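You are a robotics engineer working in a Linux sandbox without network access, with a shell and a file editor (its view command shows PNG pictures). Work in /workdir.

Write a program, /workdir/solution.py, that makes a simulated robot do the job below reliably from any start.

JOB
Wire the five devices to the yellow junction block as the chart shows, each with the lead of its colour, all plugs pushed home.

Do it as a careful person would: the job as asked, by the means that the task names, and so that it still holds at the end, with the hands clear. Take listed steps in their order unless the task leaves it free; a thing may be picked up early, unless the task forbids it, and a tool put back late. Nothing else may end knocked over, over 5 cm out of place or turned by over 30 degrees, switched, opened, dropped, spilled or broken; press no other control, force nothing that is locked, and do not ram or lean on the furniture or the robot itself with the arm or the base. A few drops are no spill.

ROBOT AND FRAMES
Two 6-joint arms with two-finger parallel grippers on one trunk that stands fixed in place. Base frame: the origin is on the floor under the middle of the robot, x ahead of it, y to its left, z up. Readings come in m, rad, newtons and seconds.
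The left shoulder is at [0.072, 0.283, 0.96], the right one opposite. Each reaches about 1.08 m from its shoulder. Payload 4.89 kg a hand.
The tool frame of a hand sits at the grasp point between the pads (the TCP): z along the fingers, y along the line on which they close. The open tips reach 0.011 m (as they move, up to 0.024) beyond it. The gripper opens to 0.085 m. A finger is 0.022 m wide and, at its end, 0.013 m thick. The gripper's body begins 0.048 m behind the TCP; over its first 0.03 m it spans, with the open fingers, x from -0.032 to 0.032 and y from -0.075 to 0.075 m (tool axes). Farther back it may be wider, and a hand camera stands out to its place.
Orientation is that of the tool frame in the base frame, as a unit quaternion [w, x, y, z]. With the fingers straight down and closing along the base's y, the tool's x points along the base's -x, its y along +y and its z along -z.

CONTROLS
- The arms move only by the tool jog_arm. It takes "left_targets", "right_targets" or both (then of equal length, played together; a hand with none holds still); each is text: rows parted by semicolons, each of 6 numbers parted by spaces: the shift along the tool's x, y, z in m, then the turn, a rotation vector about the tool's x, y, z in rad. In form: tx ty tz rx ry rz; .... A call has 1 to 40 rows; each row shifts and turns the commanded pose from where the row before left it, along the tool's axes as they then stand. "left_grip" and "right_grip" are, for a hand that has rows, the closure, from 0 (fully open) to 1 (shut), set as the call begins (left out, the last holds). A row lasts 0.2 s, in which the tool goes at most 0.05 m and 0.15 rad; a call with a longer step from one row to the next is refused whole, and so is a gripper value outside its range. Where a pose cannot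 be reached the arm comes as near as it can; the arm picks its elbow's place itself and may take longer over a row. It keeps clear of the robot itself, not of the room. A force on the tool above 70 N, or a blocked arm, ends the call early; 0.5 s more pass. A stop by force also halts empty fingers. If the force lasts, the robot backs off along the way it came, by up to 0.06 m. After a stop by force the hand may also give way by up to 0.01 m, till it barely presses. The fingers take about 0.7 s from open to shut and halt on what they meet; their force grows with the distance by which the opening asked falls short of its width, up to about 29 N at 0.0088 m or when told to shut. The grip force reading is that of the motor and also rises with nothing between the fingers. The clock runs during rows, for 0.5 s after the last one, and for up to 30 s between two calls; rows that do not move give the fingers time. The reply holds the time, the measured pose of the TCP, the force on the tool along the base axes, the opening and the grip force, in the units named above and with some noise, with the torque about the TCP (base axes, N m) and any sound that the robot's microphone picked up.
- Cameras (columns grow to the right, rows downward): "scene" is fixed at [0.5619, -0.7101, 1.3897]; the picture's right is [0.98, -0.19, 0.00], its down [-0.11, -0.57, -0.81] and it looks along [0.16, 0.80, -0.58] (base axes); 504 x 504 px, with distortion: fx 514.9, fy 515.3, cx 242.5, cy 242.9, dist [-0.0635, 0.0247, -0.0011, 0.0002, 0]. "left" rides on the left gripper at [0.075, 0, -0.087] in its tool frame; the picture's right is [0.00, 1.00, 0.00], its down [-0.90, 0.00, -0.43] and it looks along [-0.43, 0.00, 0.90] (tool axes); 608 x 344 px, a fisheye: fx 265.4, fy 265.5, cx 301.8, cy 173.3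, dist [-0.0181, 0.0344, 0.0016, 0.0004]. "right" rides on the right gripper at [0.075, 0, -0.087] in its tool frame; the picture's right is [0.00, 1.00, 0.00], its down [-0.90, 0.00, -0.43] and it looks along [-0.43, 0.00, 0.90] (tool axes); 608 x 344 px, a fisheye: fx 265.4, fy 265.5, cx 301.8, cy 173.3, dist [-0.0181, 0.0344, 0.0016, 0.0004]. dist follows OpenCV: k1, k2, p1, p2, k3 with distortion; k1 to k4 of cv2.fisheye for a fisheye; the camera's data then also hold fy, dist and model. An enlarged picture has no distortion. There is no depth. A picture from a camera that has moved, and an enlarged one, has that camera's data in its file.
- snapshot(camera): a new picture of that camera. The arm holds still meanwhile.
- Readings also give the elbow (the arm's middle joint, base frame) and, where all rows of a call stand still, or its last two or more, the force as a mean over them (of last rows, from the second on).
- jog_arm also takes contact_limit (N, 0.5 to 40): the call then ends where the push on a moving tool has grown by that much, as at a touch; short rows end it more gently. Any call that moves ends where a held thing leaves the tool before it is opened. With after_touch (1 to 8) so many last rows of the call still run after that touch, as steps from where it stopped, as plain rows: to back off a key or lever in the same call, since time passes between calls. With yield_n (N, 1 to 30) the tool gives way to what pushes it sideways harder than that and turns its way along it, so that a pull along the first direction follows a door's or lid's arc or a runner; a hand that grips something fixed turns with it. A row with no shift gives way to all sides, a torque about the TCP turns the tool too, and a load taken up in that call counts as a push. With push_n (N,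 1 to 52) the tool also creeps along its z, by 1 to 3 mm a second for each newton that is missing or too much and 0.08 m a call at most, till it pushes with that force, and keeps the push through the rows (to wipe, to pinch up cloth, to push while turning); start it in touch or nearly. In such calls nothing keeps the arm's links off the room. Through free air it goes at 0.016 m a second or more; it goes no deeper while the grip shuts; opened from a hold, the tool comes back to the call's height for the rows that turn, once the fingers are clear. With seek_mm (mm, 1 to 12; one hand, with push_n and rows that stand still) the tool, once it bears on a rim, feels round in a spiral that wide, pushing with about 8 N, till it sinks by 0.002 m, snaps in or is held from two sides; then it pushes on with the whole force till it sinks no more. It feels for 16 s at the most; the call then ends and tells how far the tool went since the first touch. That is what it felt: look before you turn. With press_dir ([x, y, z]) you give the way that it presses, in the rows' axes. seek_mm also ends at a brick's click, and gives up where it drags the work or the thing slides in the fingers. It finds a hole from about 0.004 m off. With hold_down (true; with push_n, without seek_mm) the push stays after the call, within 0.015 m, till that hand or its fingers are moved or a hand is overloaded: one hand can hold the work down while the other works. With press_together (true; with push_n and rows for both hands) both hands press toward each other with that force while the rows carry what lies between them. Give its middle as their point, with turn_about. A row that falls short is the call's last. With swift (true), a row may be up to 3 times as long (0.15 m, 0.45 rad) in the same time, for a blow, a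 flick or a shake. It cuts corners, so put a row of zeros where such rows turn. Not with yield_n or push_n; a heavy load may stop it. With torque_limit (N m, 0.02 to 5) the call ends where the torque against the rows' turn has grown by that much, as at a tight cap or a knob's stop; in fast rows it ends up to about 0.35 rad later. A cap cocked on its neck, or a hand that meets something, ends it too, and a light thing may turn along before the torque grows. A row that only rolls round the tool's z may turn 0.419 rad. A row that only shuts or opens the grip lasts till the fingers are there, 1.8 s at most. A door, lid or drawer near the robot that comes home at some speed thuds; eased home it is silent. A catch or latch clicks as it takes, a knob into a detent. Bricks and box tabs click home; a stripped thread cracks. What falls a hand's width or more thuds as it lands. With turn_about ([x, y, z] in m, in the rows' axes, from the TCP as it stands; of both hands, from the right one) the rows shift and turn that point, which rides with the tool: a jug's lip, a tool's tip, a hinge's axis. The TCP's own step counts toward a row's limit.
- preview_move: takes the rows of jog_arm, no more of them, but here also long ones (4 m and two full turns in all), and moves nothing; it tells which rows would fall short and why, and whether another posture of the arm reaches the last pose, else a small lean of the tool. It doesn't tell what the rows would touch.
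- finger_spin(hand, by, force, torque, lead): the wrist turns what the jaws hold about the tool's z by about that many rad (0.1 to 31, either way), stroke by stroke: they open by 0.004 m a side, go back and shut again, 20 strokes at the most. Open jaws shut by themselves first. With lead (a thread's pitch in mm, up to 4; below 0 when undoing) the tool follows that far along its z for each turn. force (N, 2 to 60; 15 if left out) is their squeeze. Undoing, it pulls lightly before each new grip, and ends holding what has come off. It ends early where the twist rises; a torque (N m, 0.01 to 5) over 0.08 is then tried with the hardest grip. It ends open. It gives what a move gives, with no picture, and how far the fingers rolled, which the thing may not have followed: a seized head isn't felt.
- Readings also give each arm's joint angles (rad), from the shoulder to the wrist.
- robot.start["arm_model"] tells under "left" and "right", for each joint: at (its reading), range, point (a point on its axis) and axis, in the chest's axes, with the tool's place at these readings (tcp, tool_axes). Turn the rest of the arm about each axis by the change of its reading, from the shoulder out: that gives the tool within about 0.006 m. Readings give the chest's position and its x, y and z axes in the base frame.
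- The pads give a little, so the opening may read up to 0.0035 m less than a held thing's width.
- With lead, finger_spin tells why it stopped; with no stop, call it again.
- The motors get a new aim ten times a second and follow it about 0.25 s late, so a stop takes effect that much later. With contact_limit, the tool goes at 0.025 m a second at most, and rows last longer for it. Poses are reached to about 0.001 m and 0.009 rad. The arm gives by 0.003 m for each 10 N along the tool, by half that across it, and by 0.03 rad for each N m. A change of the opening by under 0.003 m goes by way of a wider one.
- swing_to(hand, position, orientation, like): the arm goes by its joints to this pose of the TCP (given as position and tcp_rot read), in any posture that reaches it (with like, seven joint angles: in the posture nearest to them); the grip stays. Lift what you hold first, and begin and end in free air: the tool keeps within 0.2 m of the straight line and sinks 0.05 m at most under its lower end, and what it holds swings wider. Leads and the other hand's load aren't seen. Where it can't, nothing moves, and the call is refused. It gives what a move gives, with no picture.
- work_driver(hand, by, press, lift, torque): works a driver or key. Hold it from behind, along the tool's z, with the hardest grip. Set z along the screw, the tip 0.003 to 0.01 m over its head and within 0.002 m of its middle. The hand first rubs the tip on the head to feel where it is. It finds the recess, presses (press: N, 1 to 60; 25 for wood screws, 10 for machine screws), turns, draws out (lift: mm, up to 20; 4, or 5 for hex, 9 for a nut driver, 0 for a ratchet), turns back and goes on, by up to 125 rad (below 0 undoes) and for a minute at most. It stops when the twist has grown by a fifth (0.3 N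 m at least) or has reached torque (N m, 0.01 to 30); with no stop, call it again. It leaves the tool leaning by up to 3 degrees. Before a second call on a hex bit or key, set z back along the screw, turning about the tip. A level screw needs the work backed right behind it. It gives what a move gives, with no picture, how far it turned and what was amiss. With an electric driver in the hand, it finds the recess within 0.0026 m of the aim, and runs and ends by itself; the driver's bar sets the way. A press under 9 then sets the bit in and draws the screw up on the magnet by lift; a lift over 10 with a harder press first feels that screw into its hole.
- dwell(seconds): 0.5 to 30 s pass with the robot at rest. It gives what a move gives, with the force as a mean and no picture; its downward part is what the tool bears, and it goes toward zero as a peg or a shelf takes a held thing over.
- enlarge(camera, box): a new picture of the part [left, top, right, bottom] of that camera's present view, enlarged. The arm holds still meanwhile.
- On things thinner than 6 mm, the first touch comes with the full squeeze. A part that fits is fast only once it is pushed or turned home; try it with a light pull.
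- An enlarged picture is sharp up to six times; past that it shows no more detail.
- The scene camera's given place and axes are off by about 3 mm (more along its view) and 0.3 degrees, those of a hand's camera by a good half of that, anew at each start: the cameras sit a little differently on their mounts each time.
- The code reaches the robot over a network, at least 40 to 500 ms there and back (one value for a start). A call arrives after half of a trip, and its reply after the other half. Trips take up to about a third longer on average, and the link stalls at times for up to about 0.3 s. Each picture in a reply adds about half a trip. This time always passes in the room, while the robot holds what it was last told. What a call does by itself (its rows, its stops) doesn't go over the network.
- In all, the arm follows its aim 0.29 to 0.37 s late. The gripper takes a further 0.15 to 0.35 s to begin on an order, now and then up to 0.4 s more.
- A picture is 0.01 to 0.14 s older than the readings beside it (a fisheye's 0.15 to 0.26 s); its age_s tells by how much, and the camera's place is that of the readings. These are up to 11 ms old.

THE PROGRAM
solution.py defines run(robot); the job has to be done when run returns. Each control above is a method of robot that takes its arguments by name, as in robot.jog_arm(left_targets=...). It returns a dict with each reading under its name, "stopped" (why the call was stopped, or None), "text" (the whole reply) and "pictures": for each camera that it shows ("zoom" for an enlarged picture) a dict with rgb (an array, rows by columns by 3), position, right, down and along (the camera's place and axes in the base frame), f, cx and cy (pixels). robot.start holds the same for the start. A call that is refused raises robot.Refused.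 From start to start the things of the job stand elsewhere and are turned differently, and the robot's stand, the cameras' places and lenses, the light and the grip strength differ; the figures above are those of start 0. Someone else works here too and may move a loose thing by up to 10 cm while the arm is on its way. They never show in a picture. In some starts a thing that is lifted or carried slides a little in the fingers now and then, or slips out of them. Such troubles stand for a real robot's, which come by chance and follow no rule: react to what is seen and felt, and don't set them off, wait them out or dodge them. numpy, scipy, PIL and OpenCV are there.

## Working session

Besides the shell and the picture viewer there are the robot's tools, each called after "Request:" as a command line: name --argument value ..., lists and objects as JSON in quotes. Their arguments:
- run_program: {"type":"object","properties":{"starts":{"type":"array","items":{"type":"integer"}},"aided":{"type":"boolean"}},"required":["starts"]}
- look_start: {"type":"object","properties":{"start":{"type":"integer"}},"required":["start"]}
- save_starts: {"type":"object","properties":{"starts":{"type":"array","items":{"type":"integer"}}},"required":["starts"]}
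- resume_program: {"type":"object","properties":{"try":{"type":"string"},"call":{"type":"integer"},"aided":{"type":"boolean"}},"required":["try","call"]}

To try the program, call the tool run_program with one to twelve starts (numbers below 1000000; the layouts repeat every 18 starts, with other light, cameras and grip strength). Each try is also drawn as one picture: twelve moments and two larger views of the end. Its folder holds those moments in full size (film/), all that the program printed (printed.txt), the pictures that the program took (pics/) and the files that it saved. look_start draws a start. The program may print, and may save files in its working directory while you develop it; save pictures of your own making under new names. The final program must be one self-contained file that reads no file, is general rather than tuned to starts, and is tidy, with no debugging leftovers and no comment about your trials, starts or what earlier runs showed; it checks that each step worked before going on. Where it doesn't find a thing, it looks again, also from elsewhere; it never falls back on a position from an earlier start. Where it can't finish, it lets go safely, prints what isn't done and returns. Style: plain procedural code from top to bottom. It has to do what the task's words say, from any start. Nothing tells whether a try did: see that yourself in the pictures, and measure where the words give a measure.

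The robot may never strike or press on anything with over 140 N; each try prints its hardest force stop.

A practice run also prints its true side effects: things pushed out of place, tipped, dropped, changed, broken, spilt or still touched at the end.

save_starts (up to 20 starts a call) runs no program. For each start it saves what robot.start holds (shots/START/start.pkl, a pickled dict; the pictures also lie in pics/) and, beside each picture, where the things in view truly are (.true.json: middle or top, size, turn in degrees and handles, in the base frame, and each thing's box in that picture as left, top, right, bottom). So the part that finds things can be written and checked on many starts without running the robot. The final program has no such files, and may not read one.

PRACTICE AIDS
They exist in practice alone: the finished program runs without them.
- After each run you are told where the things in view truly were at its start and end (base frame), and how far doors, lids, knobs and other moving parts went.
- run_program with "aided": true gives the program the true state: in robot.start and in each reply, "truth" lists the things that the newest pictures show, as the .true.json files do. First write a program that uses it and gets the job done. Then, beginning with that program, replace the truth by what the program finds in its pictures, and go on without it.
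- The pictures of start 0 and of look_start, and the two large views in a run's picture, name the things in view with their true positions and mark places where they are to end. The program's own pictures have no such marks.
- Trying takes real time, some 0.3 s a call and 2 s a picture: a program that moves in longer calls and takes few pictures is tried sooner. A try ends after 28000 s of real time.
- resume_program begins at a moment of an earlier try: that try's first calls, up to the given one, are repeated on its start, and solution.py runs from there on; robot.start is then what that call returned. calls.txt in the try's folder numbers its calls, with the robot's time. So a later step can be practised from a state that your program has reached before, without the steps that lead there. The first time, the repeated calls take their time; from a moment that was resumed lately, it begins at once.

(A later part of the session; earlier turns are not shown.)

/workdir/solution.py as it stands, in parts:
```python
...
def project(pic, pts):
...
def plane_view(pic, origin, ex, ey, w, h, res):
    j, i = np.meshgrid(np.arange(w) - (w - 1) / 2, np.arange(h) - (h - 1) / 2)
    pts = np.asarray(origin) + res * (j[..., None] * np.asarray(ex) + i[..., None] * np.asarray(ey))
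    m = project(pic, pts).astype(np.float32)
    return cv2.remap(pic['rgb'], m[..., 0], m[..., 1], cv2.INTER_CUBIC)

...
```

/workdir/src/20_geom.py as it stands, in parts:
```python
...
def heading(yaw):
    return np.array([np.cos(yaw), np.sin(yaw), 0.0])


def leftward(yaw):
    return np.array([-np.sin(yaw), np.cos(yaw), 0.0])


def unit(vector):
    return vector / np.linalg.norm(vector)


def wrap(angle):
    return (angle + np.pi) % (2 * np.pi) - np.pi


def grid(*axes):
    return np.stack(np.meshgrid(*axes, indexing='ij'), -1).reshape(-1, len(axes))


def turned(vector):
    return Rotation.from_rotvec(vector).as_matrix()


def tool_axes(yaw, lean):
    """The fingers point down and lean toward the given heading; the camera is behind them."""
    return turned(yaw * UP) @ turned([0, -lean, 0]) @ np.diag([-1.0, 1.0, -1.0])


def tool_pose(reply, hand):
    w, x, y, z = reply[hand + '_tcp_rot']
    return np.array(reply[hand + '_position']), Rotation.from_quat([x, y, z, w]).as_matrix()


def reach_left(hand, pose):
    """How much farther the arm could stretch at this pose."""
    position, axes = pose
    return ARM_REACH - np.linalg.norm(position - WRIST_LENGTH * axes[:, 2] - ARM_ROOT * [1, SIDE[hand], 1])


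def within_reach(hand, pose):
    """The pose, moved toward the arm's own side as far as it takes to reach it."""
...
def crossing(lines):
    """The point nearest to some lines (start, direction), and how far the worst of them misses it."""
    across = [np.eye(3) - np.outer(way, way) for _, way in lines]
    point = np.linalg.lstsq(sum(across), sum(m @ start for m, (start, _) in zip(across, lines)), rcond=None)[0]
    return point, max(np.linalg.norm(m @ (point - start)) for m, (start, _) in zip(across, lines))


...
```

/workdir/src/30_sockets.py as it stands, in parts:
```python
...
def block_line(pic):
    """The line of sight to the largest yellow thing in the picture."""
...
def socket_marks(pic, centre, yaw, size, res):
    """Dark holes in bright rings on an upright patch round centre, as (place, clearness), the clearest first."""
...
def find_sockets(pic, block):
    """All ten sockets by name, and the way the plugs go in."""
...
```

```bash
cd /workdir; cat > src/40_leads.py <<'E'
# ---------------------------------------------------------------- seeing the leads

def disc(radius):
    return cv2.getStructuringElement(cv2.MORPH_ELLIPSE, (2 * int(round(radius)) + 1,) * 2)


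def square(width):
    return np.ones((max(2, int(width)),) * 2, np.uint8)


def colour_layers(img, seen, res):
    """For each lead's colour, how surely each pixel of a view of the grey mat has it (0 to 1)."""
    rgb = cv2.GaussianBlur(img.astype(np.float32), (0, 0), 0.0004 / res)
    mat = np.median(rgb[seen], axis=0) if seen.any() else np.ones(3)
    cast = 1 + np.clip(mat / mat.mean() - 1, -0.15, 0.15) * np.clip((255 - rgb.min(2, keepdims=True)) / 40, 0, 1)
    hue, saturation, value = cv2.split(cv2.cvtColor((rgb / cast).astype(np.float32), cv2.COLOR_RGB2HSV))
    chroma = saturation * value
    needed = (0.3 - 0.14 * np.clip((value - 225) / 25, 0, 1)) * (value + 15)  # glare washes colours out
    vivid = np.clip(chroma / needed - 0.5, 0, 1)
    layers = {}
    for colour, (middle, half) in HUES.items():
        own = chroma * (np.abs((hue - middle + 180) % 360 - 180) < half)
        share = own / (cv2.dilate(own, square(0.009 / res)) + 1)
        layers[colour] = cv2.morphologyEx(vivid * np.clip(2.5 * share - 0.7, 0, 1), cv2.MORPH_CLOSE, disc(0.002 / res))

    # White is what stands out from both the mat and its own shadow, and is wider than a scratch.
    plain = seen & (cv2.dilate(vivid, disc(0.001 / res)) < 0.3)
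    light = rgb.mean(2)
    shadow = cv2.morphologyEx(np.where(plain, light, 255).astype(np.float32), cv2.MORPH_OPEN, disc(0.011 / res))
    coarse = np.where(plain, light, mat.mean()).astype(np.uint8)[::round(0.003 / res), ::round(0.003 / res)]
    around = cv2.resize(cv2.medianBlur(coarse, 17), light.shape[::-1]).astype(np.float32)
    white = np.minimum((light - shadow) / (0.3 * shadow + 5), (light - around + 4) / np.clip(255 - around, 6, 0.55 * around + 6))
    white = np.clip(2 * white - 0.5, 0, 1) * (vivid < 0.3) * (sum(layers.values()) < 0.3)
    layers['white'] = cv2.morphologyEx(white.astype(np.float32), cv2.MORPH_OPEN, square(0.0026 / res))
    return layers


def top_view(pic, centre, size, res):
    """The colour layers of a level patch round centre; columns run along the base's x, rows along its y."""
    img = plane_view(pic, centre, heading(0), leftward(0), size, res)
    seen = img.max(2) > 8
    corner = centre - res * np.array([img.shape[1] - 1, img.shape[0] - 1, 0]) / 2
    return SimpleNamespace(layers=colour_layers(img, seen, res), seen=seen.astype(np.float32), corner=corner, res=res,
                           eye=np.asarray(pic['position']))


def blurred(view, layer, width):
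    return cv2.GaussianBlur(layer, (0, 0), width / view.res)


def sample(view, layer, poses, points):
    """The layer's values at points that are given in the own axes of each pose (x, y, yaw)."""
    poses = np.atleast_2d(poses)
    cos, sin = np.cos(poses[:, 2:]), np.sin(poses[:, 2:])
    x = poses[:, :1] + cos * points[:, 0] - sin * points[:, 1] - view.corner[0]
    y = poses[:, 1:2] + sin * points[:, 0] + cos * points[:, 1] - view.corner[1]
    return cv2.remap(layer, (x / view.res).astype(np.float32), (y / view.res).astype(np.float32), cv2.INTER_LINEAR)


def plug_pattern():
    """Points round a plug seen from above, with weights for (+) and against (-) its colour."""
    parts = []
    for along, across, weight in (((-15.5, 6.5), (1.5, 6), 1.0), ((-31, -17), (0.8, 0.8), 0.4), ((-15.5, 6.5), (8, 11), -0.8),
                                  ((8, 16), (1.5, 6), -0.5), ((-25, -17), (5.5, 8.5), -0.4)):
        half = grid(np.arange(along[0], along[1] + 0.1, 2.0), np.arange(across[0], across[1] + 0.1, 1.5)) / 1000
        parts.append(np.c_[np.vstack([half, half * [1, -1]]), np.full(2 * len(half), weight / 1.4 / (2 * len(half)))])
    return np.vstack(parts)


def match_plug(view, layer, xy):
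    """The pose near xy at which a plug fits the layer best, and how well (1 at best)."""
    pattern, best, steps = plug_pattern(), np.array([*xy, 0.0]), np.arange(-3, 4)
    for shift, turns in ((0.002, np.arange(24) * np.pi / 12), (0.0008, steps * 0.06), (0.0003, steps * 0.017)):
        poses = best + grid(steps * shift, steps * shift, turns)
        scores = sample(view, layer, poses, pattern) @ pattern[:, 2]
        best = poses[np.argmax(scores)]
    return best, scores.max() * sample(view, view.seen, best, pattern).mean() ** 2


def find_plugs(view, colour, least):
    """The plugs of one colour in a top view that fit at least so well, the best first."""
    layer = blurred(view, view.layers[colour], 0.0006)
    bulk = blurred(view, layer, 0.005)
    peaks = (bulk == cv2.dilate(bulk, square(0.012 / view.res))) & (bulk > 0.4) & (bulk - blurred(view, layer, 0.012) > 0.13)
    fits = [match_plug(view, layer, view.corner[:2] + view.res * cell[::-1]) for cell in np.argwhere(peaks)]
    plugs = []
    for (x, y, yaw), score in sorted(fits, key=lambda fit: -fit[1]):
        centre = np.array([x, y, view.corner[2]])
        if score > least and all(np.linalg.norm(centre - plug.centre) > 0.012 for plug in plugs):
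            plugs.append(SimpleNamespace(colour=colour, centre=centre, yaw=wrap(yaw), score=score, view=view))
    return plugs


def follow_cable(plug):
    """Poses (x, y, yaw) along the cable behind a plug, 5 mm apart, where it shows plainly."""
    view, here = plug.view, np.zeros((1, 2))
    own = blurred(view, view.layers[plug.colour], 0.0012)
    path_layer = np.maximum(own, 0.4 * np.max(list(view.layers.values()), axis=0))
    paths = np.array([[[*(plug.centre - 0.026 * heading(plug.yaw))[:2], plug.yaw]]])
    scores = np.zeros(1)
    for _ in range(14):
        index, bend = grid(np.arange(len(paths)), np.arange(-3, 4) * 0.08).T
        index = index.astype(int)
        x, y, yaw = paths[index, -1].T
        poses = np.c_[x - 0.005 * np.cos(yaw + bend), y - 0.005 * np.sin(yaw + bend), yaw + bend]
        scores = scores[index] + sample(view, path_layer, poses, here)[:, 0] - 3 * bend ** 2
        keep = np.argsort(-scores)[:300]
        paths, scores = np.concatenate([paths[index], poses[:, None]], axis=1)[keep], scores[keep]
    path = paths[0]
    shows = sample(view, own, path, here)[:, 0] > 0.5
    return [(0.026 + 0.005 * k, np.array([*path[k, :2], path[k - 1:k + 3, 2].mean()]))
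            for k in range(2, len(path) - 2) if shows[k - 2:k + 3].all()]


def crowding(view, colour, pose, thickness, opening):
    """How many square mm of leads lie where the fingers come down round a part of this thickness."""
    half = opening / 2 + 0.0145
    points = grid(np.arange(-0.013, 0.0141, 0.001), np.arange(-half, half + 1e-4, 0.001))
    beside = np.abs(points[:, 1]) > thickness / 2 + 0.003
    area = 0.0
    for other, layer in view.layers.items():
        # The steel collar mirrors white and yellow.
        counts = beside | ((other != colour) & ((points[:, 0] < 0.007) | (other not in ('white', 'yellow'))))
        area += np.sum(sample(view, layer, pose, points)[0][counts] > 0.5)
    return area


E
cat > src/50_outline.py <<'E'
# ---------------------------------------------------------------- seeing a plug from behind

def edge_layers(img, blur):
    """How clearly the picture changes along each of eight directions at each pixel (0 to 1)."""
    tone = cv2.GaussianBlur(np.sqrt(img.astype(np.float32) + 10), (0, 0), blur)
    gx, gy = blur * cv2.Sobel(tone, cv2.CV_32F, 1, 0), blur * cv2.Sobel(tone, cv2.CV_32F, 0, 1)
    change = np.array([np.linalg.norm(gx * np.cos(a) + gy * np.sin(a), axis=2) for a in np.arange(8) * np.pi / 8], np.float32)
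    clear = np.maximum(change - 1.5 * np.roll(change, 4, axis=0), 0)
    return clear / (clear + 4)


def plug_outline(centre, axis, eye):
    """Points on the edges that a plug shows to an eye behind it, and the way each edge runs there."""
    side = unit(np.cross(axis, eye - centre))
    top = np.cross(side, axis)
    points, ways = [], []
    for along, radius, first, last, count in PLUG_ARCS:
        angle = np.radians(np.linspace(first, last, count))[:, None]
        points.append(along * axis + radius * (np.cos(angle) * top + np.sin(angle) * side))
        ways.append(np.cos(angle) * side - np.sin(angle) * top)
    for along, radius, end_along, end_radius, count in PLUG_FLANKS:
        for sign in (-1, 1):
            way = (end_along - along) * axis + sign * (end_radius - radius) * side
            points.append(along * axis + sign * radius * side + np.linspace(0, 1, count)[:, None] * way)
            ways.append(np.tile(unit(way), (count, 1)))
    return np.vstack(points) / 1000, np.vstack(ways)


def outline_scores(pic, layers, centres, axis):
    """How well a plug with this axis fits the picture's edges at each of the centres."""
    middle = centres.mean(0)
    points, ways = plug_outline(middle, axis, pic['position'])
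    run = project(pic, middle + points + 0.001 * ways) - project(pic, middle + points)
    across = np.round(np.arctan2(run[:, 0], -run[:, 1]) * 8 / np.pi).astype(int) % 8
    pixels = project(pic, centres[:, None] + points).astype(np.float32)
    return sum(cv2.remap(layers[k], pixels[:, across == k], None, cv2.INTER_LINEAR).sum(1) for k in set(across)) / len(points)


def fit_outline(pic, centre, axis, side, ranges):
    """The centre and axis of a plug near the given ones, and how well its edges fit.

    It is sought so far along the axis, to the side and upward (m) and tipped up or down (rad) as ranges says.
    """
    up = np.cross(axis, side)
    frame = np.array([axis, side, up])
    millimetre = 0.001 * pic['f'] / np.linalg.norm(centre - pic['position'])

    def fits_round(layers, middle, shifts, pitches):
        offsets = middle[:3] + grid(*shifts)
        fits = []
        for pitch in middle[3] + pitches:
            scores = outline_scores(pic, layers, centre + offsets @ frame, np.cos(pitch) * axis + np.sin(pitch) * up)
            fits.append((scores.max() - 0.15 * abs(pitch), np.r_[offsets[np.argmax(scores)], pitch]))
        return sorted(fits, key=lambda fit: -fit[0])

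    spans = [np.arange(-round(limit / step), round(limit / step) + 1) * step for limit, step in zip(ranges, (0.0008,) * 3 + (0.05,))]
    rough = fits_round(edge_layers(pic['rgb'], 0.45 * millimetre), np.zeros(4), spans[:3], spans[3])
    sharp, steps = edge_layers(pic['rgb'], 0.2 * millimetre), np.arange(-4, 5) * 0.0003
    score, best = max((fits_round(sharp, fit, (steps, steps[2:7], steps), np.arange(-2, 3) * 0.0125)[0] for _, fit in rough[:6]),
                      key=lambda fit: fit[0])
    return centre + best[:3] @ frame, np.cos(best[3]) * axis + np.sin(best[3]) * up, score


E
cat > src/60_motion.py <<'E'
# ---------------------------------------------------------------- moving and taking pictures

def jog(job, rows, **options):
    """Play rows for some hands, and keep track of where each hand is aimed."""
    for hand, steps in rows.items():
        options[hand + '_targets'] = '; '.join(' '.join('%.6f' % value for value in step) for step in steps)
    job.reply = job.robot.jog_arm(**options)
    job.pop_heard |= 'pop' in heard(job)
    for hand, steps in rows.items():
        position, axes = job.aim[hand]
        for step in steps:
            position, axes = position + axes @ step[:3], axes @ turned(step[3:])
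        true_position, true_axes = tool_pose(job.reply, hand)
        trust = 1.0 if job.reply['stopped'] else 0.25
        job.aim[hand] = (position + trust * (true_position - position),
                         axes @ turned(trust * Rotation.from_matrix(axes.T @ true_axes).as_rotvec()))


def heard(job):
    return ' '.join(line for line in job.reply['text'].splitlines() if 'heard' in line)


def move(job, paths, step=0.04, rest=1, **options):
    """Take hands through their lists of poses together. True if they all arrive."""
    rows = {hand: [] for hand in paths}
    poses = {hand: job.aim[hand] for hand in paths}
    for goals in zip(*paths.values()):
        shifts = {hand: goal[0] - poses[hand][0] for hand, goal in zip(paths, goals)}
        turns = {hand: Rotation.from_matrix(poses[hand][1].T @ goal[1]).as_rotvec() for hand, goal in zip(paths, goals)}
        count = 1 + int(max(max(np.linalg.norm(shifts[hand]) / step, np.linalg.norm(turns[hand]) / 0.12) for hand in paths))
        for hand, goal in zip(paths, goals):
            rows[hand] += [np.r_[(poses[hand][1] @ turned(turns[hand] * k / count)).T @ shifts[hand], turns[hand]] / count
                           for k in range(count)]
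            poses[hand] = goal
    total = len(rows[next(iter(rows))]) + rest
    for first in range(0, total, 40):
        jog(job, {hand: (steps + [np.zeros(6)] * rest)[first:first + 40] for hand, steps in rows.items()}, **options)
        if job.reply['stopped']:
            return False
    return all(np.linalg.norm(tool_pose(job.reply, hand)[0] - poses[hand][0]) < 0.006 for hand in paths)


def ease(job, hand, *poses):
    """Move slowly and stop at any real resistance."""
    return move(job, {hand: poses}, step=0.02, contact_limit=GENTLE)


def shifted(job, hand, shift):
    return job.aim[hand][0] + shift, job.aim[hand][1]


def set_grip(job, hand, closure):
    jog(job, {hand: [np.zeros(6)] * 4}, **{hand + '_grip': closure})
    return job.reply[hand + '_width']


def let_go(job, hand, closure=GRIP_PLUG):
    """Open the fingers a little and rise clear of the leads."""
    set_grip(job, hand, closure)
    position, axes = job.aim[hand]
    way = -unit(axes[:, 2] + np.cos(LEAN) * np.cross(axes[:, 1], UP) * 0 )
    clear = position + way * max(0.02, job.table + 0.12 - position[2]), axes
    for _ in range(3):
        if ease(job, hand, clear):
            break


def snapshot(job, hand):
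    pic = job.robot.snapshot(camera=hand)['pictures'][hand]
    job.last_picture[hand] = pic, tool_pose(job.reply, hand)
    return pic


def close_view(job, hand, points):
    """An enlarged picture of some points from where the hand is now."""
    pic, (old_position, old_axes) = job.last_picture[hand]
    position, axes = tool_pose(job.reply, hand)
    pixels = project(pic, old_position + (np.asarray(points) - position) @ axes @ old_axes.T)
    rows, columns = pic['rgb'].shape[:2]
    size = int(np.clip(np.ptp(pixels, axis=0).max(), 104, rows))
    left, top = np.clip((pixels.min(0) + pixels.max(0) - size) / 2, 0, [columns - size, rows - size]).astype(int).tolist()
    return job.robot.enlarge(camera=hand, box=[left, top, left + size, top + size])['pictures']['zoom']


def mat_point(job, s, back, height=0.0):
    """The point s to the left of the block's middle, back before the sockets' face and height over the mat."""
    point = job.middle + s * leftward(job.yaw) - back * heading(job.yaw)
    return np.array([point[0], point[1], job.table + height])


def to_left(job, point):
    return (point - job.middle) @ leftward(job.yaw)


def before_face(job, point):
    return (job.middle - point) @ heading(job.yaw)


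def rest_pose(hand):
    return np.array([0.55, 0.5 * SIDE[hand], 1.02]), tool_axes(0, 0.3)


def bring(job, hand, pose, **options):
    """Bring one hand to a pose in free air while the other goes out of its way."""
    return move(job, {other: [within_reach(hand, pose) if other == hand else rest_pose(other)] for other in SIDE}, rest=2, **options)


def over(job, point, height):
    """The pose from which the camera looks steeply down on a point."""
    return np.array([*(point + 0.025 * heading(job.yaw))[:2], job.table + height]), tool_axes(job.yaw, 0.1)


E
cat > src/70_steps.py <<'E'
# ---------------------------------------------------------------- getting to know the place

def locate_block(job):
    """Where the yellow block is, roughly, from both hands' cameras."""
    for x, y, z, lean in ((0.62, 0.0, 1.02, 0.6), (0.55, 0.0, 1.08, 0.6), (0.6, 0.12, 1.05, 0.45), (0.6, -0.12, 1.05, 0.45)):
        move(job, {hand: [(np.array([x, y + 0.2 * SIDE[hand], z]), tool_axes(0, lean))] for hand in SIDE}, rest=2)
        lines = [block_line(snapshot(job, hand)) for hand in SIDE]
        if None not in lines:
            block, miss = crossing(lines)
            if miss < 0.02 and 0.6 < block[0] < 1.1:
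                return block
    return None


def survey_sockets(job, block):
    """Let each hand measure the sockets with its own camera, so that the camera's errors cancel out later."""
    yaws = []
    for hand in SIDE:
        for shift in ([-0.16, 0.03, 0.12], [-0.19, 0.05, 0.14], [-0.17, -0.02, 0.15], [-0.22, 0.08, 0.13]):
            bring(job, hand, (block + shift, tool_axes(0, 0.5)))
            found = find_sockets(snapshot(job, hand), block)
            if found and all(np.linalg.norm(found[0][name] - known[name]) < 0.015 for known in job.sockets.values() for name in known):
                job.sockets[hand] = found[0]
                yaws.append(found[1])
                break
    if not yaws:
        return False
    for hand in SIDE:
        job.sockets.setdefault(hand, next(iter(job.sockets.values())))
    job.middle, job.yaw = np.mean([known['port 3'] for known in job.sockets.values()], axis=0), np.mean(yaws)
    job.table = job.middle[2] - SOCKET_HEIGHT
    return True


def feel_table(job, views):
    """Touch a bare spot of the mat to learn its true height."""
    spot = bare_spot(job, views, 0.35, 1)
    axes = tool_axes(job.yaw, LEAN)
    bring(job, 'left', (spot + 0.12 * UP, axes), left_grip=GRIP_SHUT)
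    ease(job, 'left', (spot + (TIP_DEPTH + 0.008) * UP, axes))
    if not move(job, {'left': [(spot + (TIP_DEPTH - 0.008) * UP, axes)]}, step=0.0012, contact_limit=3):
        felt = job.reply['left_position'][2] - TIP_DEPTH
        LOG('table', round(job.table, 4), round(felt, 4), job.reply['left_force'], job.reply['stopped'])  # DEV
        if abs(felt - job.table) < 0.006:
            job.table = felt
    move(job, {'left': [(spot + 0.12 * UP, axes)]}, left_grip=GRIP_PLUG)


def look_over_mat(job, attempt):
    """Top views of the mat from both hands, from another place at each attempt."""
    aside, back, height = ((0, 0.095, 0.245), (-0.09, 0.07, 0.2), (0.09, 0.11, 0.2), (0, 0.15, 0.28), (-0.15, 0.05, 0.24))[attempt % 5]
    places = {'left': 0.25 + aside, 'right': -0.13 + aside}
    move(job, {hand: [within_reach(hand, (mat_point(job, s, back, height), tool_axes(job.yaw, 0)))] for hand, s in places.items()},
         rest=2, left_grip=GRIP_PLUG, right_grip=GRIP_PLUG)
    return [top_view(snapshot(job, hand), mat_point(job, s, 0.135, PLUG_RADIUS), (0.29, 0.64), 0.001) for hand, s in places.items()]


def open_sockets(job, colour):
    return [name for name in CHART[colour] if name not in job.seated]


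def loose_plugs(job, views, least):
    """For each colour, the plugs that lie on the mat: no more than it has open sockets."""
    loose = {}
    for colour in CHART:
        found = [plug for view in views for plug in find_plugs(view, colour, least) if before_face(job, plug.centre) > 0.02]
        loose[colour] = []
        for plug in sorted(found, key=lambda plug: 0.4 * abs(plug.centre[1] - plug.view.eye[1]) - plug.score):
            if all(np.linalg.norm(plug.centre - other.centre) > 0.02 for other in loose[colour]):
                loose[colour].append(plug)
        del loose[colour][len(open_sockets(job, colour)):]
    return loose


def bare_spot(job, views, wanted, outward=0, tether=None):
    """A spot near s = wanted where a plug can lie and be taken up again; outward says which way it may stray."""
    s, back = grid(np.clip(wanted + np.arange(-20, 21) * 0.01, -0.45, 0.52), np.arange(0.06, 0.17, 0.02)).T
    spots = np.array([mat_point(job, *place) for place in zip(s, back)])
    poses = np.c_[spots[:, :2], np.full(len(spots), job.yaw)]
    room = grid(np.arange(-0.03, 0.031, 0.002), np.arange(-0.034, 0.035, 0.002))
    taken = np.array([1 - sample(view, view.seen * (1 - np.max(list(view.layers.values()), axis=0)), poses, room).mean(1) for view in views])
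    nearest = np.argmin([np.abs(spots[:, 1] - view.eye[1]) for view in views], axis=0)
    cost = np.abs(s - wanted) * np.where((s - wanted) * outward < 0, 10, 1) + 0.3 * np.abs(back - 0.08)
    cost += 0.3 * np.minimum(taken[nearest, np.arange(len(spots))] / 0.03, 1)
    if tether is not None:
        cost += 10 * np.maximum(np.linalg.norm(spots - tether, axis=1) - LEAD_REACH, 0)
    return spots[np.argmin(cost)]


# ---------------------------------------------------------------- handling a plug

def grasp_pose(centre, yaw):
    """The tool's pose that holds a plug with this centre and heading."""
    axes = tool_axes(yaw, LEAN)
    return centre - PAD_DEPTH * axes[:, 2] - 0.003 * heading(yaw), axes


def facing(job, yaw):
    """The tool's heading for a part that lies along yaw: the camera stays on the robot's side."""
    return wrap(yaw) if abs(wrap(yaw - job.yaw)) < 1.7 else wrap(yaw + np.pi)


def choose_hand(job, plug, goal):
    start, end = grasp_pose(plug.centre, facing(job, plug.yaw)), grasp_pose(goal, job.yaw)
    return max(SIDE, key=lambda hand: (reach_left(hand, start) > 0.005, min(reach_left(hand, start), reach_left(hand, end))))


def site_trouble(job, plug, pose, thickness, opening):
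    """How badly placed a grasp is: leads under the fingers, the devices too near, or a miss there before."""
    trouble = crowding(plug.view, plug.colour, pose, thickness, opening)
    turn = facing(job, pose[2]) - job.yaw
    room = 0.055 * abs(np.sin(turn)) + 0.02 - before_face(job, np.array([*pose[:2], job.table]))
    return trouble + 5000 * max(room, 0) + 40 * sum(np.linalg.norm(pose[:2] - miss[:2]) < 0.012 for miss in job.misses)


def plug_trouble(job, plug):
    return site_trouble(job, plug, np.array([*(plug.centre - 0.003 * heading(plug.yaw))[:2], plug.yaw]), 0.014, 0.025)


def choose_site(job, plug):
    """Where to take hold: the plug itself if the fingers have room there, or else a free piece of its cable."""
    sites = [(plug_trouble(job, plug) - 15, 0.0, plug.centre, plug.yaw)]
    if sites[0][0] > 0:
        sites += [(site_trouble(job, plug, pose, 0.005, 0.014) + 200 * behind, behind, np.array([*pose[:2], plug.centre[2]]), pose[2])
                  for behind, pose in follow_cable(plug)]
    LOG('sites', [(int(s[0]), round(s[1], 3)) for s in sites])  # DEV
    return min(sites, key=lambda site: site[0])[1:]


def look_again(job, hand, plug, points, size, res):
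    """The same plug in a close view from where the hand is now, or None if it isn't there any more."""
    view = top_view(close_view(job, hand, points), plug.centre, (size, size), res)
    near = [other for other in find_plugs(view, plug.colour, 0.45) if np.linalg.norm(other.centre - plug.centre) < 0.03]
    return max(near, key=lambda other: other.score - 10 * np.linalg.norm(other.centre - plug.centre), default=None)


def ring_round(point, radius):
    return [point + radius * heading(angle) for angle in np.arange(8) * np.pi / 4]


def holds(job, hold):
    width = job.reply[hold.hand + '_width']
    return 0.0008 < width < 0.006 if hold.behind else 0.011 < width < 0.0148


def pick_up(job, hand, plug):
    """Take a plug, or its cable, off the mat. Gives what the hand then holds, or None."""
    bring(job, hand, over(job, plug.centre, 0.17))
    seen = look_again(job, hand, plug, ring_round(plug.centre - 0.025 * heading(plug.yaw), 0.075), 0.2, 0.0005)
    LOG('look', plug.colour, seen and CHECK(job, seen))  # DEV
    if seen is None:
        job.mirages.append(plug)
        return None
    behind, centre, yaw = choose_site(job, seen)
    position, axes = grasp_pose(centre, facing(job, yaw))
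    opening = GRIP_CABLE if behind else GRIP_PLUG
    if not move(job, {hand: [(position + 0.08 * UP, axes)]}, rest=2, **{hand + '_grip': opening}):
        job.misses.append(centre)
        return None

    # A last look from just above: is it still there, and does it lie on the mat?
    if not behind:
        last = look_again(job, hand, seen, ring_round(seen.centre, 0.045), 0.11, 0.0005)
        LOG('last', last and CHECK(job, last))  # DEV
        if last is None:
            job.misses.append(centre)
            return None
        meeting, miss = crossing([(one.view.eye, unit(one.centre - one.view.eye)) for one in (seen, last)])
        height = meeting[2] - centre[2]
        LOG('height %.1f miss %.1f' % (height * 1000, miss * 1000))  # DEV
        if miss > 0.003 or not -0.015 < height < 0.06 or abs(wrap(last.yaw - yaw)) > 0.25:
            job.misses.append(centre)
            return None
        centre = meeting - 0.008 * UP if height > 0.015 else (centre + last.centre) / 2
        position, axes = grasp_pose(centre, facing(job, yaw))
    else:
        position[2] = job.table + TIP_DEPTH

    ease(job, hand, (position, axes))
    hold = SimpleNamespace(hand=hand, colour=plug.colour, behind=behind, opening=opening, plug=seen)
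    if job.reply[hand + '_position'][2] < position[2] + 0.005:
        set_grip(job, hand, GRIP_SHUT)
    if holds(job, hold):
        position, axes = tool_pose(job.reply, hand)
        hold.centre = (centre - position) @ axes * [1, 0, 1]
        hold.axis = heading(yaw) @ axes * [1, 0, 1]
        hold.grasp = position, axes
        hold.backward = facing(job, yaw) != wrap(yaw)
        if ease(job, hand, shifted(job, hand, 0.06 * UP)) and holds(job, hold):
            return hold
        ease(job, hand, hold.grasp)
    job.misses.append(centre)
    let_go(job, hand, opening)
    return None


def carry(job, hold, pose):
    """Carry what the hand holds to a pose, in an arc over any connected leads."""
    start = job.aim[hold.hand]
    far = np.linalg.norm(pose[0][:2] - start[0][:2]) > 0.04
    level = job.table + TIP_DEPTH + (0.085 if job.seated else 0.06)
    arc = [(np.array([*position[:2], max(level, position[2])]), axes) for position, axes in (start, pose)] if far else []
    return ease(job, hold.hand, *arc, pose) and holds(job, hold)


def lay_down(job, hold, spot):
    """Lay the lead's end down so that its plug lies at spot and points toward the devices."""
    hand = hold.hand
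    if holds(job, hold):
        along = wrap(np.arctan2(*(hold.grasp[1] @ hold.axis)[1::-1]) - job.yaw)
        turn = np.clip(facing(job, job.yaw + along) - job.yaw - along, -1.4, 1.4)
        position, axes = within_reach(hand, grasp_pose(spot - hold.behind * heading(job.yaw), job.yaw + turn))
        position[2] = job.table + TIP_DEPTH + 0.002
        if not carry(job, hold, (position, axes)) and holds(job, hold):
            ease(job, hand, shifted(job, hand, (position[2] - job.aim[hand][0][2]) * UP))
    let_go(job, hand, hold.opening)


def entry_axes(job, hold, socket):
    """The tool's axes that put the held plug in line with a socket, rolled about it if the arm is short otherwise."""
    way = heading(job.yaw)
    axes = tool_axes(job.yaw, LEAN)
    axes = turned(np.cross(axes @ unit(hold.axis), way)) @ axes
    for roll in (0.0, 0.15, 0.3, 0.45):
        rolled = turned(-SIDE[hold.hand] * roll * way) @ axes
        if reach_left(hold.hand, (socket - COLLAR_END * way - rolled @ hold.centre, rolled)) > 0.015:
            return rolled
    return None


def look_at_hold(job, hold):
    """Measure how the plug sits in the fingers. Gives the picture, or None if it can't be plugged in like that."""
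    position, axes = tool_pose(job.reply, hold.hand)
    centre, axis = position + axes @ hold.centre, axes @ unit(hold.axis)
    pic = close_view(job, hold.hand, [centre - 0.036 * axis, centre + 0.064 * axis])
    centre, axis, score = fit_outline(pic, centre, axis, axes[:, 1], (0.009, 0.004, 0.008, 0.35))
    LOG('held', CHECK_HELD(job, hold, centre, axis), 'score %.2f' % score)  # DEV
    if score < 0.38:
        return None
    hold.centre, hold.axis = (centre - position) @ axes, axis @ axes
    usual_position, usual_axes = grasp_pose(np.zeros(3), 0.0)
    ahead, _, higher = usual_position + usual_axes @ hold.centre
    return pic if -0.005 < ahead < 0.01 and higher > -0.004 and abs((usual_axes @ hold.axis)[2]) < 0.22 else None


def seat_gap(job, hand, home):
    """How far a plug stands out from its home position, or None if no plug shows there."""
    way = heading(job.yaw)
    pic = close_view(job, hand, [home - 0.04 * way, home + 0.025 * way])
    side = unit(np.cross(pic['position'] - home, way))
    centre, _, score = fit_outline(pic, home - 0.003 * way, way, side, (0.009, 0.004, 0.003, 0.1))
    sight, up = centre - pic['position'], np.cross(way, side)
    gap = (home - centre - sight * ((home - centre) @ up) / (sight @ up)) @ way
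    LOG('gap %.1f score %.2f' % (gap * 1000, score))  # DEV
    return gap if score > 0.3 else None


def push_home(job, hand, tip, search):
    """Push along the socket's axis, feeling round for the hole. True if the plug is heard to snap in."""
    jog(job, {hand: [np.zeros(6)] * 3}, push_n=15, seek_mm=search, press_dir=(heading(job.yaw) @ job.aim[hand][1]).tolist(),
        turn_about=tip.tolist())
    job.aim[hand] = tool_pose(job.reply, hand)
    return 'snap' in heard(job)


def plug_in(job, hold, name):
    """Push the held plug home in the named socket. If that fails, the hand is back from the face."""
    hand, way = hold.hand, heading(job.yaw)
    socket = job.sockets[hand][name]
    for search in (4, 6, 8):
        axes = entry_axes(job, hold, socket)
        if axes is None or not carry(job, hold, (socket - 0.043 * way - axes @ hold.centre, axes)):
            return False
        pic = look_at_hold(job, hold)
        axes = entry_axes(job, hold, socket)
        if pic is None or axes is None:
            return False
        holes = [mark for mark, score in socket_marks(pic, socket, job.yaw, (0.026, 0.026), 0.0003)
                 if score > 0.25 and np.linalg.norm(mark - socket) < 0.005]
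        hole = holes[0] if holes else socket
        LOG('hole', holes and np.round((hole - socket) * 1000, 1))  # DEV
        tip = hold.centre + PIN_END * unit(hold.axis)
        if not carry(job, hold, (hole - 0.007 * way - axes @ tip, axes)):
            continue
        snapped = push_home(job, hand, tip, search)
        gap = seat_gap(job, hand, hole - COLLAR_END * way)
        if snapped and holds(job, hold) and (gap is None or gap < 0.005):
            position, axes = tool_pose(job.reply, hand)
            job.seated[name] = SimpleNamespace(hand=hand, home=position + axes @ hold.centre)
            LOG('seated', name, np.round((job.seated[name].home - hole + COLLAR_END * way) * 1000, 1))  # DEV
            let_go(job, hand)
            return True
        move(job, {hand: [shifted(job, hand, -0.02 * way)]}, step=0.005)
        if not holds(job, hold):
            return False
    return False


def inspect(job):
    """Look at each seated plug again, and strike those off that are not home."""
    job.pop_heard = False
    for name, seat in sorted(job.seated.items(), key=lambda item: (item[1].hand, item[1].home[1])):
        bring(job, seat.hand, over(job, seat.home - 0.02 * heading(job.yaw), 0.2))
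        gap = seat_gap(job, seat.hand, seat.home)


E
cat > src/80_run.py <<'E'
# ---------------------------------------------------------------- the plan

def socket_place(job, name):
    return job.sockets['left'][name]


def span(job, colour):
    return sorted(to_left(job, socket_place(job, name)) for name in CHART[colour])


def order_of_work(job, loose):
    """(colour, side): the lead with the shortest span, then those on its left and those on its right, from the inside outward."""
    lying = sorted(CHART, key=lambda colour: np.mean([to_left(job, plug.centre) for plug in loose[colour]] or span(job, colour)))
    first = lying.index(min(CHART, key=lambda colour: np.ptp(span(job, colour))))
    return [(lying[first], 0)] + [(colour, 1) for colour in lying[first + 1:]] + [(colour, -1) for colour in lying[:first][::-1]]


def plug_in_the_way(job, order, loose, current):
    """The outermost plug of a waiting lead that the leads before it would cover or touch: (plug, where to, side) or None."""
    found = None
    for side in (-1, 1):
        edge = -np.inf
        for colour, own_side in order:
            plugs = sorted(loose[colour], key=lambda plug: side * to_left(job, plug.centre))
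            waiting = own_side == side and colour != current and len(open_sockets(job, colour)) == 2 and job.moves[colour] < 6
            limit = edge + 0.04
            for plug in plugs if own_side in (0, side) else []:
                place = side * to_left(job, plug.centre)
                if waiting and place < limit < 0.48:
                    place = limit + 0.022
                    found = plug, side * place, side
                limit, edge = place + 0.045, max(edge, place)
            edge = max(edge, *(side * s for s in span(job, colour)))
    return found


def next_connection(job, colour, plugs):
    """The plug and socket to join next: a short way that neither drags nor covers the lead's other plug."""
    def cost(choice):
        plug, name = choice
        start, end = to_left(job, plug.centre), to_left(job, socket_place(job, name))
        total = abs(end - start) + min(plug_trouble(job, plug), 100) / 400
        for other in plugs:
            if other is not plug:
                toward = np.sign(to_left(job, other.centre) - start)
                total += 3 * max(np.linalg.norm(other.centre - mat_point(job, end, COLLAR_END)) - LEAD_REACH, 0)
                total += 0.5 * (toward * (to_left(job, other.centre) - end) < 0.04)
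                total += 0.15 * (toward * (np.mean(span(job, colour)) - end) < 0)
        return total
    return min(((plug, name) for plug in plugs for name in open_sockets(job, colour)), key=cost)


def tether(job, colour):
    """The lead's seated plug, if it has one."""
    return next((job.seated[name].home for name in CHART[colour] if name in job.seated), None)


def wire_up(job):
    views = look_over_mat(job, 0)
    order = order_of_work(job, loose_plugs(job, views, 0.55))
    LOG('order', order)  # DEV
    feel_table(job, views)
    fruitless = 0
    for _ in range(70):
        current = next((colour for colour, _ in order if open_sockets(job, colour)), None)
        if current is None:
            inspect(job)
            return
        views = look_over_mat(job, fruitless)
        loose = loose_plugs(job, views, 0.55 if fruitless < 2 else 0.42)
        LOG('\nt=%.0f' % job.reply['time'], current, {c[0]: [CHECK(job, p, True) for p in v] for c, v in loose.items()})  # DEV
        if len(loose[current]) < (len(open_sockets(job, current)) if fruitless < 2 else 1):
            fruitless += 1
            if fruitless > 8:
                return
            continue
        in_the_way = plug_in_the_way(job, order, loose, current)
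        if in_the_way:
            plug, wanted, side = in_the_way
            spot = bare_spot(job, views, wanted, side)
            job.moves[plug.colour] += 1
            SAY('park', plug.colour, '%.2f>%.2f' % (to_left(job, plug.centre), to_left(job, spot)))  # DEV
            hold = pick_up(job, choose_hand(job, plug, spot), plug)
            if hold:
                lay_down(job, hold, spot)
        else:
            plug, name = next_connection(job, current, loose[current])
            SAY('join', plug.colour, '%.2f' % to_left(job, plug.centre), name)  # DEV
            hold = pick_up(job, choose_hand(job, plug, socket_place(job, name)), plug)
            if hold and (hold.behind or hold.backward or not plug_in(job, hold, name)):
                SAY('  relay', hold.behind, hold.backward, holds(job, hold))  # DEV
                lay_down(job, hold, bare_spot(job, views, to_left(job, job.aim[hold.hand][0]), tether=tether(job, current)))
        SAY('  no hold') if not hold else None  # DEV
        fruitless = 0 if hold else fruitless + 1
        if fruitless > 8:
            return


def run(robot):
    robot = SPY(robot)  # DEV
    job = SimpleNamespace(robot=robot, reply=robot.start, aim={hand: tool_pose(robot.start, hand) for hand in SIDE}, last_picture={},
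                          sockets={}, seated={}, misses=[], mirages=[], moves=dict.fromkeys(CHART, 0), pop_heard=False)
    block = locate_block(job)
    if block is not None and survey_sockets(job, block):
        wire_up(job)
    move(job, {hand: [rest_pose(hand)] for hand in SIDE})
    undone = ['%s lead to %s' % (colour, name) for colour in CHART for name in open_sockets(job, colour)]
    print('Not done: ' + ', '.join(undone) if undone else 'All five devices are wired.')
E
sed -i 's/way = -unit(axes\[:, 2\] + np.cos(LEAN) \* np.cross(axes\[:, 1\], UP) \* 0 )/way = -axes[:, 2]/' src/60_motion.py
cat > src/dev_spy.py <<'E'


import json, re, time
np.set_printoptions(precision=4, suppress=True, linewidth=250)
def LOG(*a):
    with open('log.txt', 'a') as f: print(*a, file=f)
def SAY(*a):
    LOG('>>>', *a)
    with open('say.txt', 'a') as f: print('%.0f' % SPY.now, *a, file=f)
class SPY:
    now = 0; truth = []; n = 0
    def __init__(s, robot): s.r = robot; s.start = robot.start; s.Refused = robot.Refused
    def __getattr__(s, name):
        def call(**kw):
            x = getattr(s.r, name)(**kw); SPY.n += 1
            if 'time' in x: SPY.now = x['time']
            if x.get('pictures'):
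                SPY.truth = x.get('truth', [])
                with open('truth.jsonl', 'a') as f: print(json.dumps([SPY.n, name, kw, SPY.truth, {k: np.array(v).tolist() for k, v in getattr(s, 'last', {}).items() if k.endswith(('position', 'rot', 'width'))}]), file=f)
            if name == 'jog_arm':
                s.last = x
                hs = [h for h in SIDE if h + '_targets' in kw]
                extra = ' '.join(l for l in x['text'].split('\n') if not l.startswith(('left', 'right', 'chest', 'time')))
                if len(hs) == 1 or x['stopped'] or extra:
                    h = hs[0]
                    LOG('  #%d %.1f' % (SPY.n, x['time']), h[0], np.array(x[h + '_position']), 'F', x[h + '_force'], 'w', x[h + '_width'],
                        *[k for k in ('contact_limit', 'seek_mm') if k in kw], (x['stopped'] or '')[:150], extra[:200])
            return x
        return call
def CHECK(job, p, short=False):
    T = [t for t in SPY.truth if t['name'] == p.colour + ' plug']
    out = '%.3f/%.3f/%d s%.2f' % (to_left(job, p.centre), before_face(job, p.centre), np.degrees(p.yaw), p.score)
    if T:
        t = min(T, key=lambda t: np.linalg.norm(t['centre'] - p.centre)); e = (p.centre - t['centre']) * 1000
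        dy = np.degrees(wrap(p.yaw - np.radians(t['yaw'] + 90)))
        if not short or np.linalg.norm(e) > 8: out += ' err %.1f %.1f %.1f yaw %.0f tilt %d' % (*e, dy, t['tilt'])
    return out
def CHECK_HELD(job, hold, centre, axis):
    p, R = tool_pose(job.reply, hold.hand)
    out = 'slide %s pitch %.1f' % (np.round((centre - p - R @ hold.centre) * 1000, 1), np.degrees(np.arcsin(axis[2])))
    T = [t for t in SPY.truth if t['name'] == hold.colour + ' plug']
    if T:
        t = min(T, key=lambda t: np.linalg.norm(t['centre'] - centre))
        out += ' err %s tilt %d' % (np.round((centre - t['centre']) * 1000, 1), t['tilt'])
    return out
E
cat > build.sh <<'E'
#!/bin/bash
# ./build.sh dev|final [out]
cd /workdir; out=${2:-solution.py}
if [ "$1" = dev ]; then cat src/[1-9]*.py src/dev_spy.py > $out; else cat src/[1-9]*.py | grep -v '# DEV$' > $out; fi
python3 -m py_compile $out && wc -l $out
E
chmod +x build.sh; ./build.sh dev; python3 -m pyflakes solution.py 2>&1 | head
```

```text
974 solution.py
python3.13: No module named pyflakes
```

Request:
run_program --starts '[36,44]' --aided true

```text
start 36: the program ran to its end; ended at 717 s after 314 calls; force stops 0; side effects: none; picture: runs/011_start36/film.png
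truly, at the start (base frame, m): green lead middle [0.589, 0.283, 0.743]; green plug middle [0.698, 0.318, 0.746], turned -95.0 degrees; green plug middle [0.69, 0.228, 0.746], turned -95.0 degrees; red lead middle [0.625, 0.125, 0.743]; red plug middle [0.721, 0.181, 0.746], turned -82.0 degrees; red plug middle [0.737, 0.101, 0.746], turned -82.0 degrees; white lead middle [0.679, 0.032, 0.743]; white plug middle [0.792, 0.046, 0.746], turned -107.0 degrees; white plug middle [0.768, -0.041, 0.746], turned -105.0 degrees; blue lead middle [0.653, -0.147, 0.745]; blue plug middle [0.745, -0.09, 0.746], turned -85.0 degrees; blue plug middle [0.77, -0.176, 0.746], turned -84.0 degrees; yellow lead middle [0.647, -0.153, 0.743]; yellow plug middle [0.769, -0.133, 0.746], turned -103.0 degrees; yellow plug middle [0.728, -0.223, 0.746], turned -100.0 degrees
truly, at the end (base frame, m): green lead middle [0.739, 0.075, 0.78]; green plug middle [0.824, -0.034, 0.785], turned -92.0 degrees; green plug middle [0.824, 0.18, 0.785], turned -89.0 degrees; red lead middle [0.732, 0.147, 0.766]; red plug middle [0.824, 0.25, 0.785], turned -89.0 degrees; red plug middle [0.824, 0.045, 0.785], turned -91.0 degrees; white lead middle [0.729, 0.017, 0.762]; white plug middle [0.824, 0.11, 0.784], turned -91.0 degrees; white plug middle [0.824, -0.075, 0.785], turned -90.0 degrees; blue lead middle [0.734, -0.129, 0.776]; blue plug middle [0.824, -0.115, 0.785], turned -90.0 degrees; blue plug middle [0.824, -0.18, 0.785], turned -90.0 degrees; yellow lead middle [0.744, -0.123, 0.792]; yellow plug middle [0.824, -0.25, 0.785], turned -91.0 degrees; yellow plug middle [0.824, 0.005, 0.785], turned -89.0 degrees
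All five devices are wired.

start 44: the program ran to its end; ended at 633 s after 271 calls; force stops 0; side effects: none; picture: runs/011_start44/film.png
truly, at the start (base frame, m): green lead middle [0.698, 0.388, 0.743]; green plug middle [0.812, 0.397, 0.746], turned -109.0 degrees; green plug middle [0.783, 0.311, 0.746], turned -109.0 degrees; red lead middle [0.675, 0.229, 0.743]; red plug middle [0.788, 0.245, 0.746], turned -105.0 degrees; red plug middle [0.765, 0.158, 0.746], turned -105.0 degrees; white lead middle [0.658, 0.048, 0.743]; white plug middle [0.765, 0.087, 0.746], turned -93.0 degrees; white plug middle [0.76, -0.003, 0.746], turned -93.0 degrees; blue lead middle [0.639, -0.112, 0.743]; blue plug middle [0.737, -0.053, 0.746], turned -83.0 degrees; blue plug middle [0.749, -0.143, 0.746], turned -83.0 degrees; yellow lead middle [0.652, -0.243, 0.743]; yellow plug middle [0.758, -0.2, 0.746], turned -91.0 degrees; yellow plug middle [0.757, -0.29, 0.746], turned -91.0 degrees
truly, at the end (base frame, m): green lead middle [0.74, 0.125, 0.778]; green plug middle [0.824, 0.015, 0.785], turned -91.0 degrees; green plug middle [0.824, 0.23, 0.785], turned -89.0 degrees; red lead middle [0.733, 0.197, 0.764]; red plug middle [0.824, 0.3, 0.785], turned -90.0 degrees; red plug middle [0.824, 0.095, 0.785], turned -90.0 degrees; white lead middle [0.73, 0.067, 0.762]; white plug middle [0.824, 0.16, 0.785], turned -90.0 degrees; white plug middle [0.824, -0.025, 0.785], turned -91.0 degrees; blue lead middle [0.721, -0.098, 0.764]; blue plug middle [0.824, -0.065, 0.785], turned -90.0 degrees; blue plug middle [0.824, -0.13, 0.785], turned -90.0 degrees; yellow lead middle [0.747, -0.073, 0.783]; yellow plug middle [0.824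, -0.2, 0.785], turned -91.0 degrees; yellow plug middle [0.824, 0.055, 0.785], turned -89.0 degrees
All five devices are wired.
```

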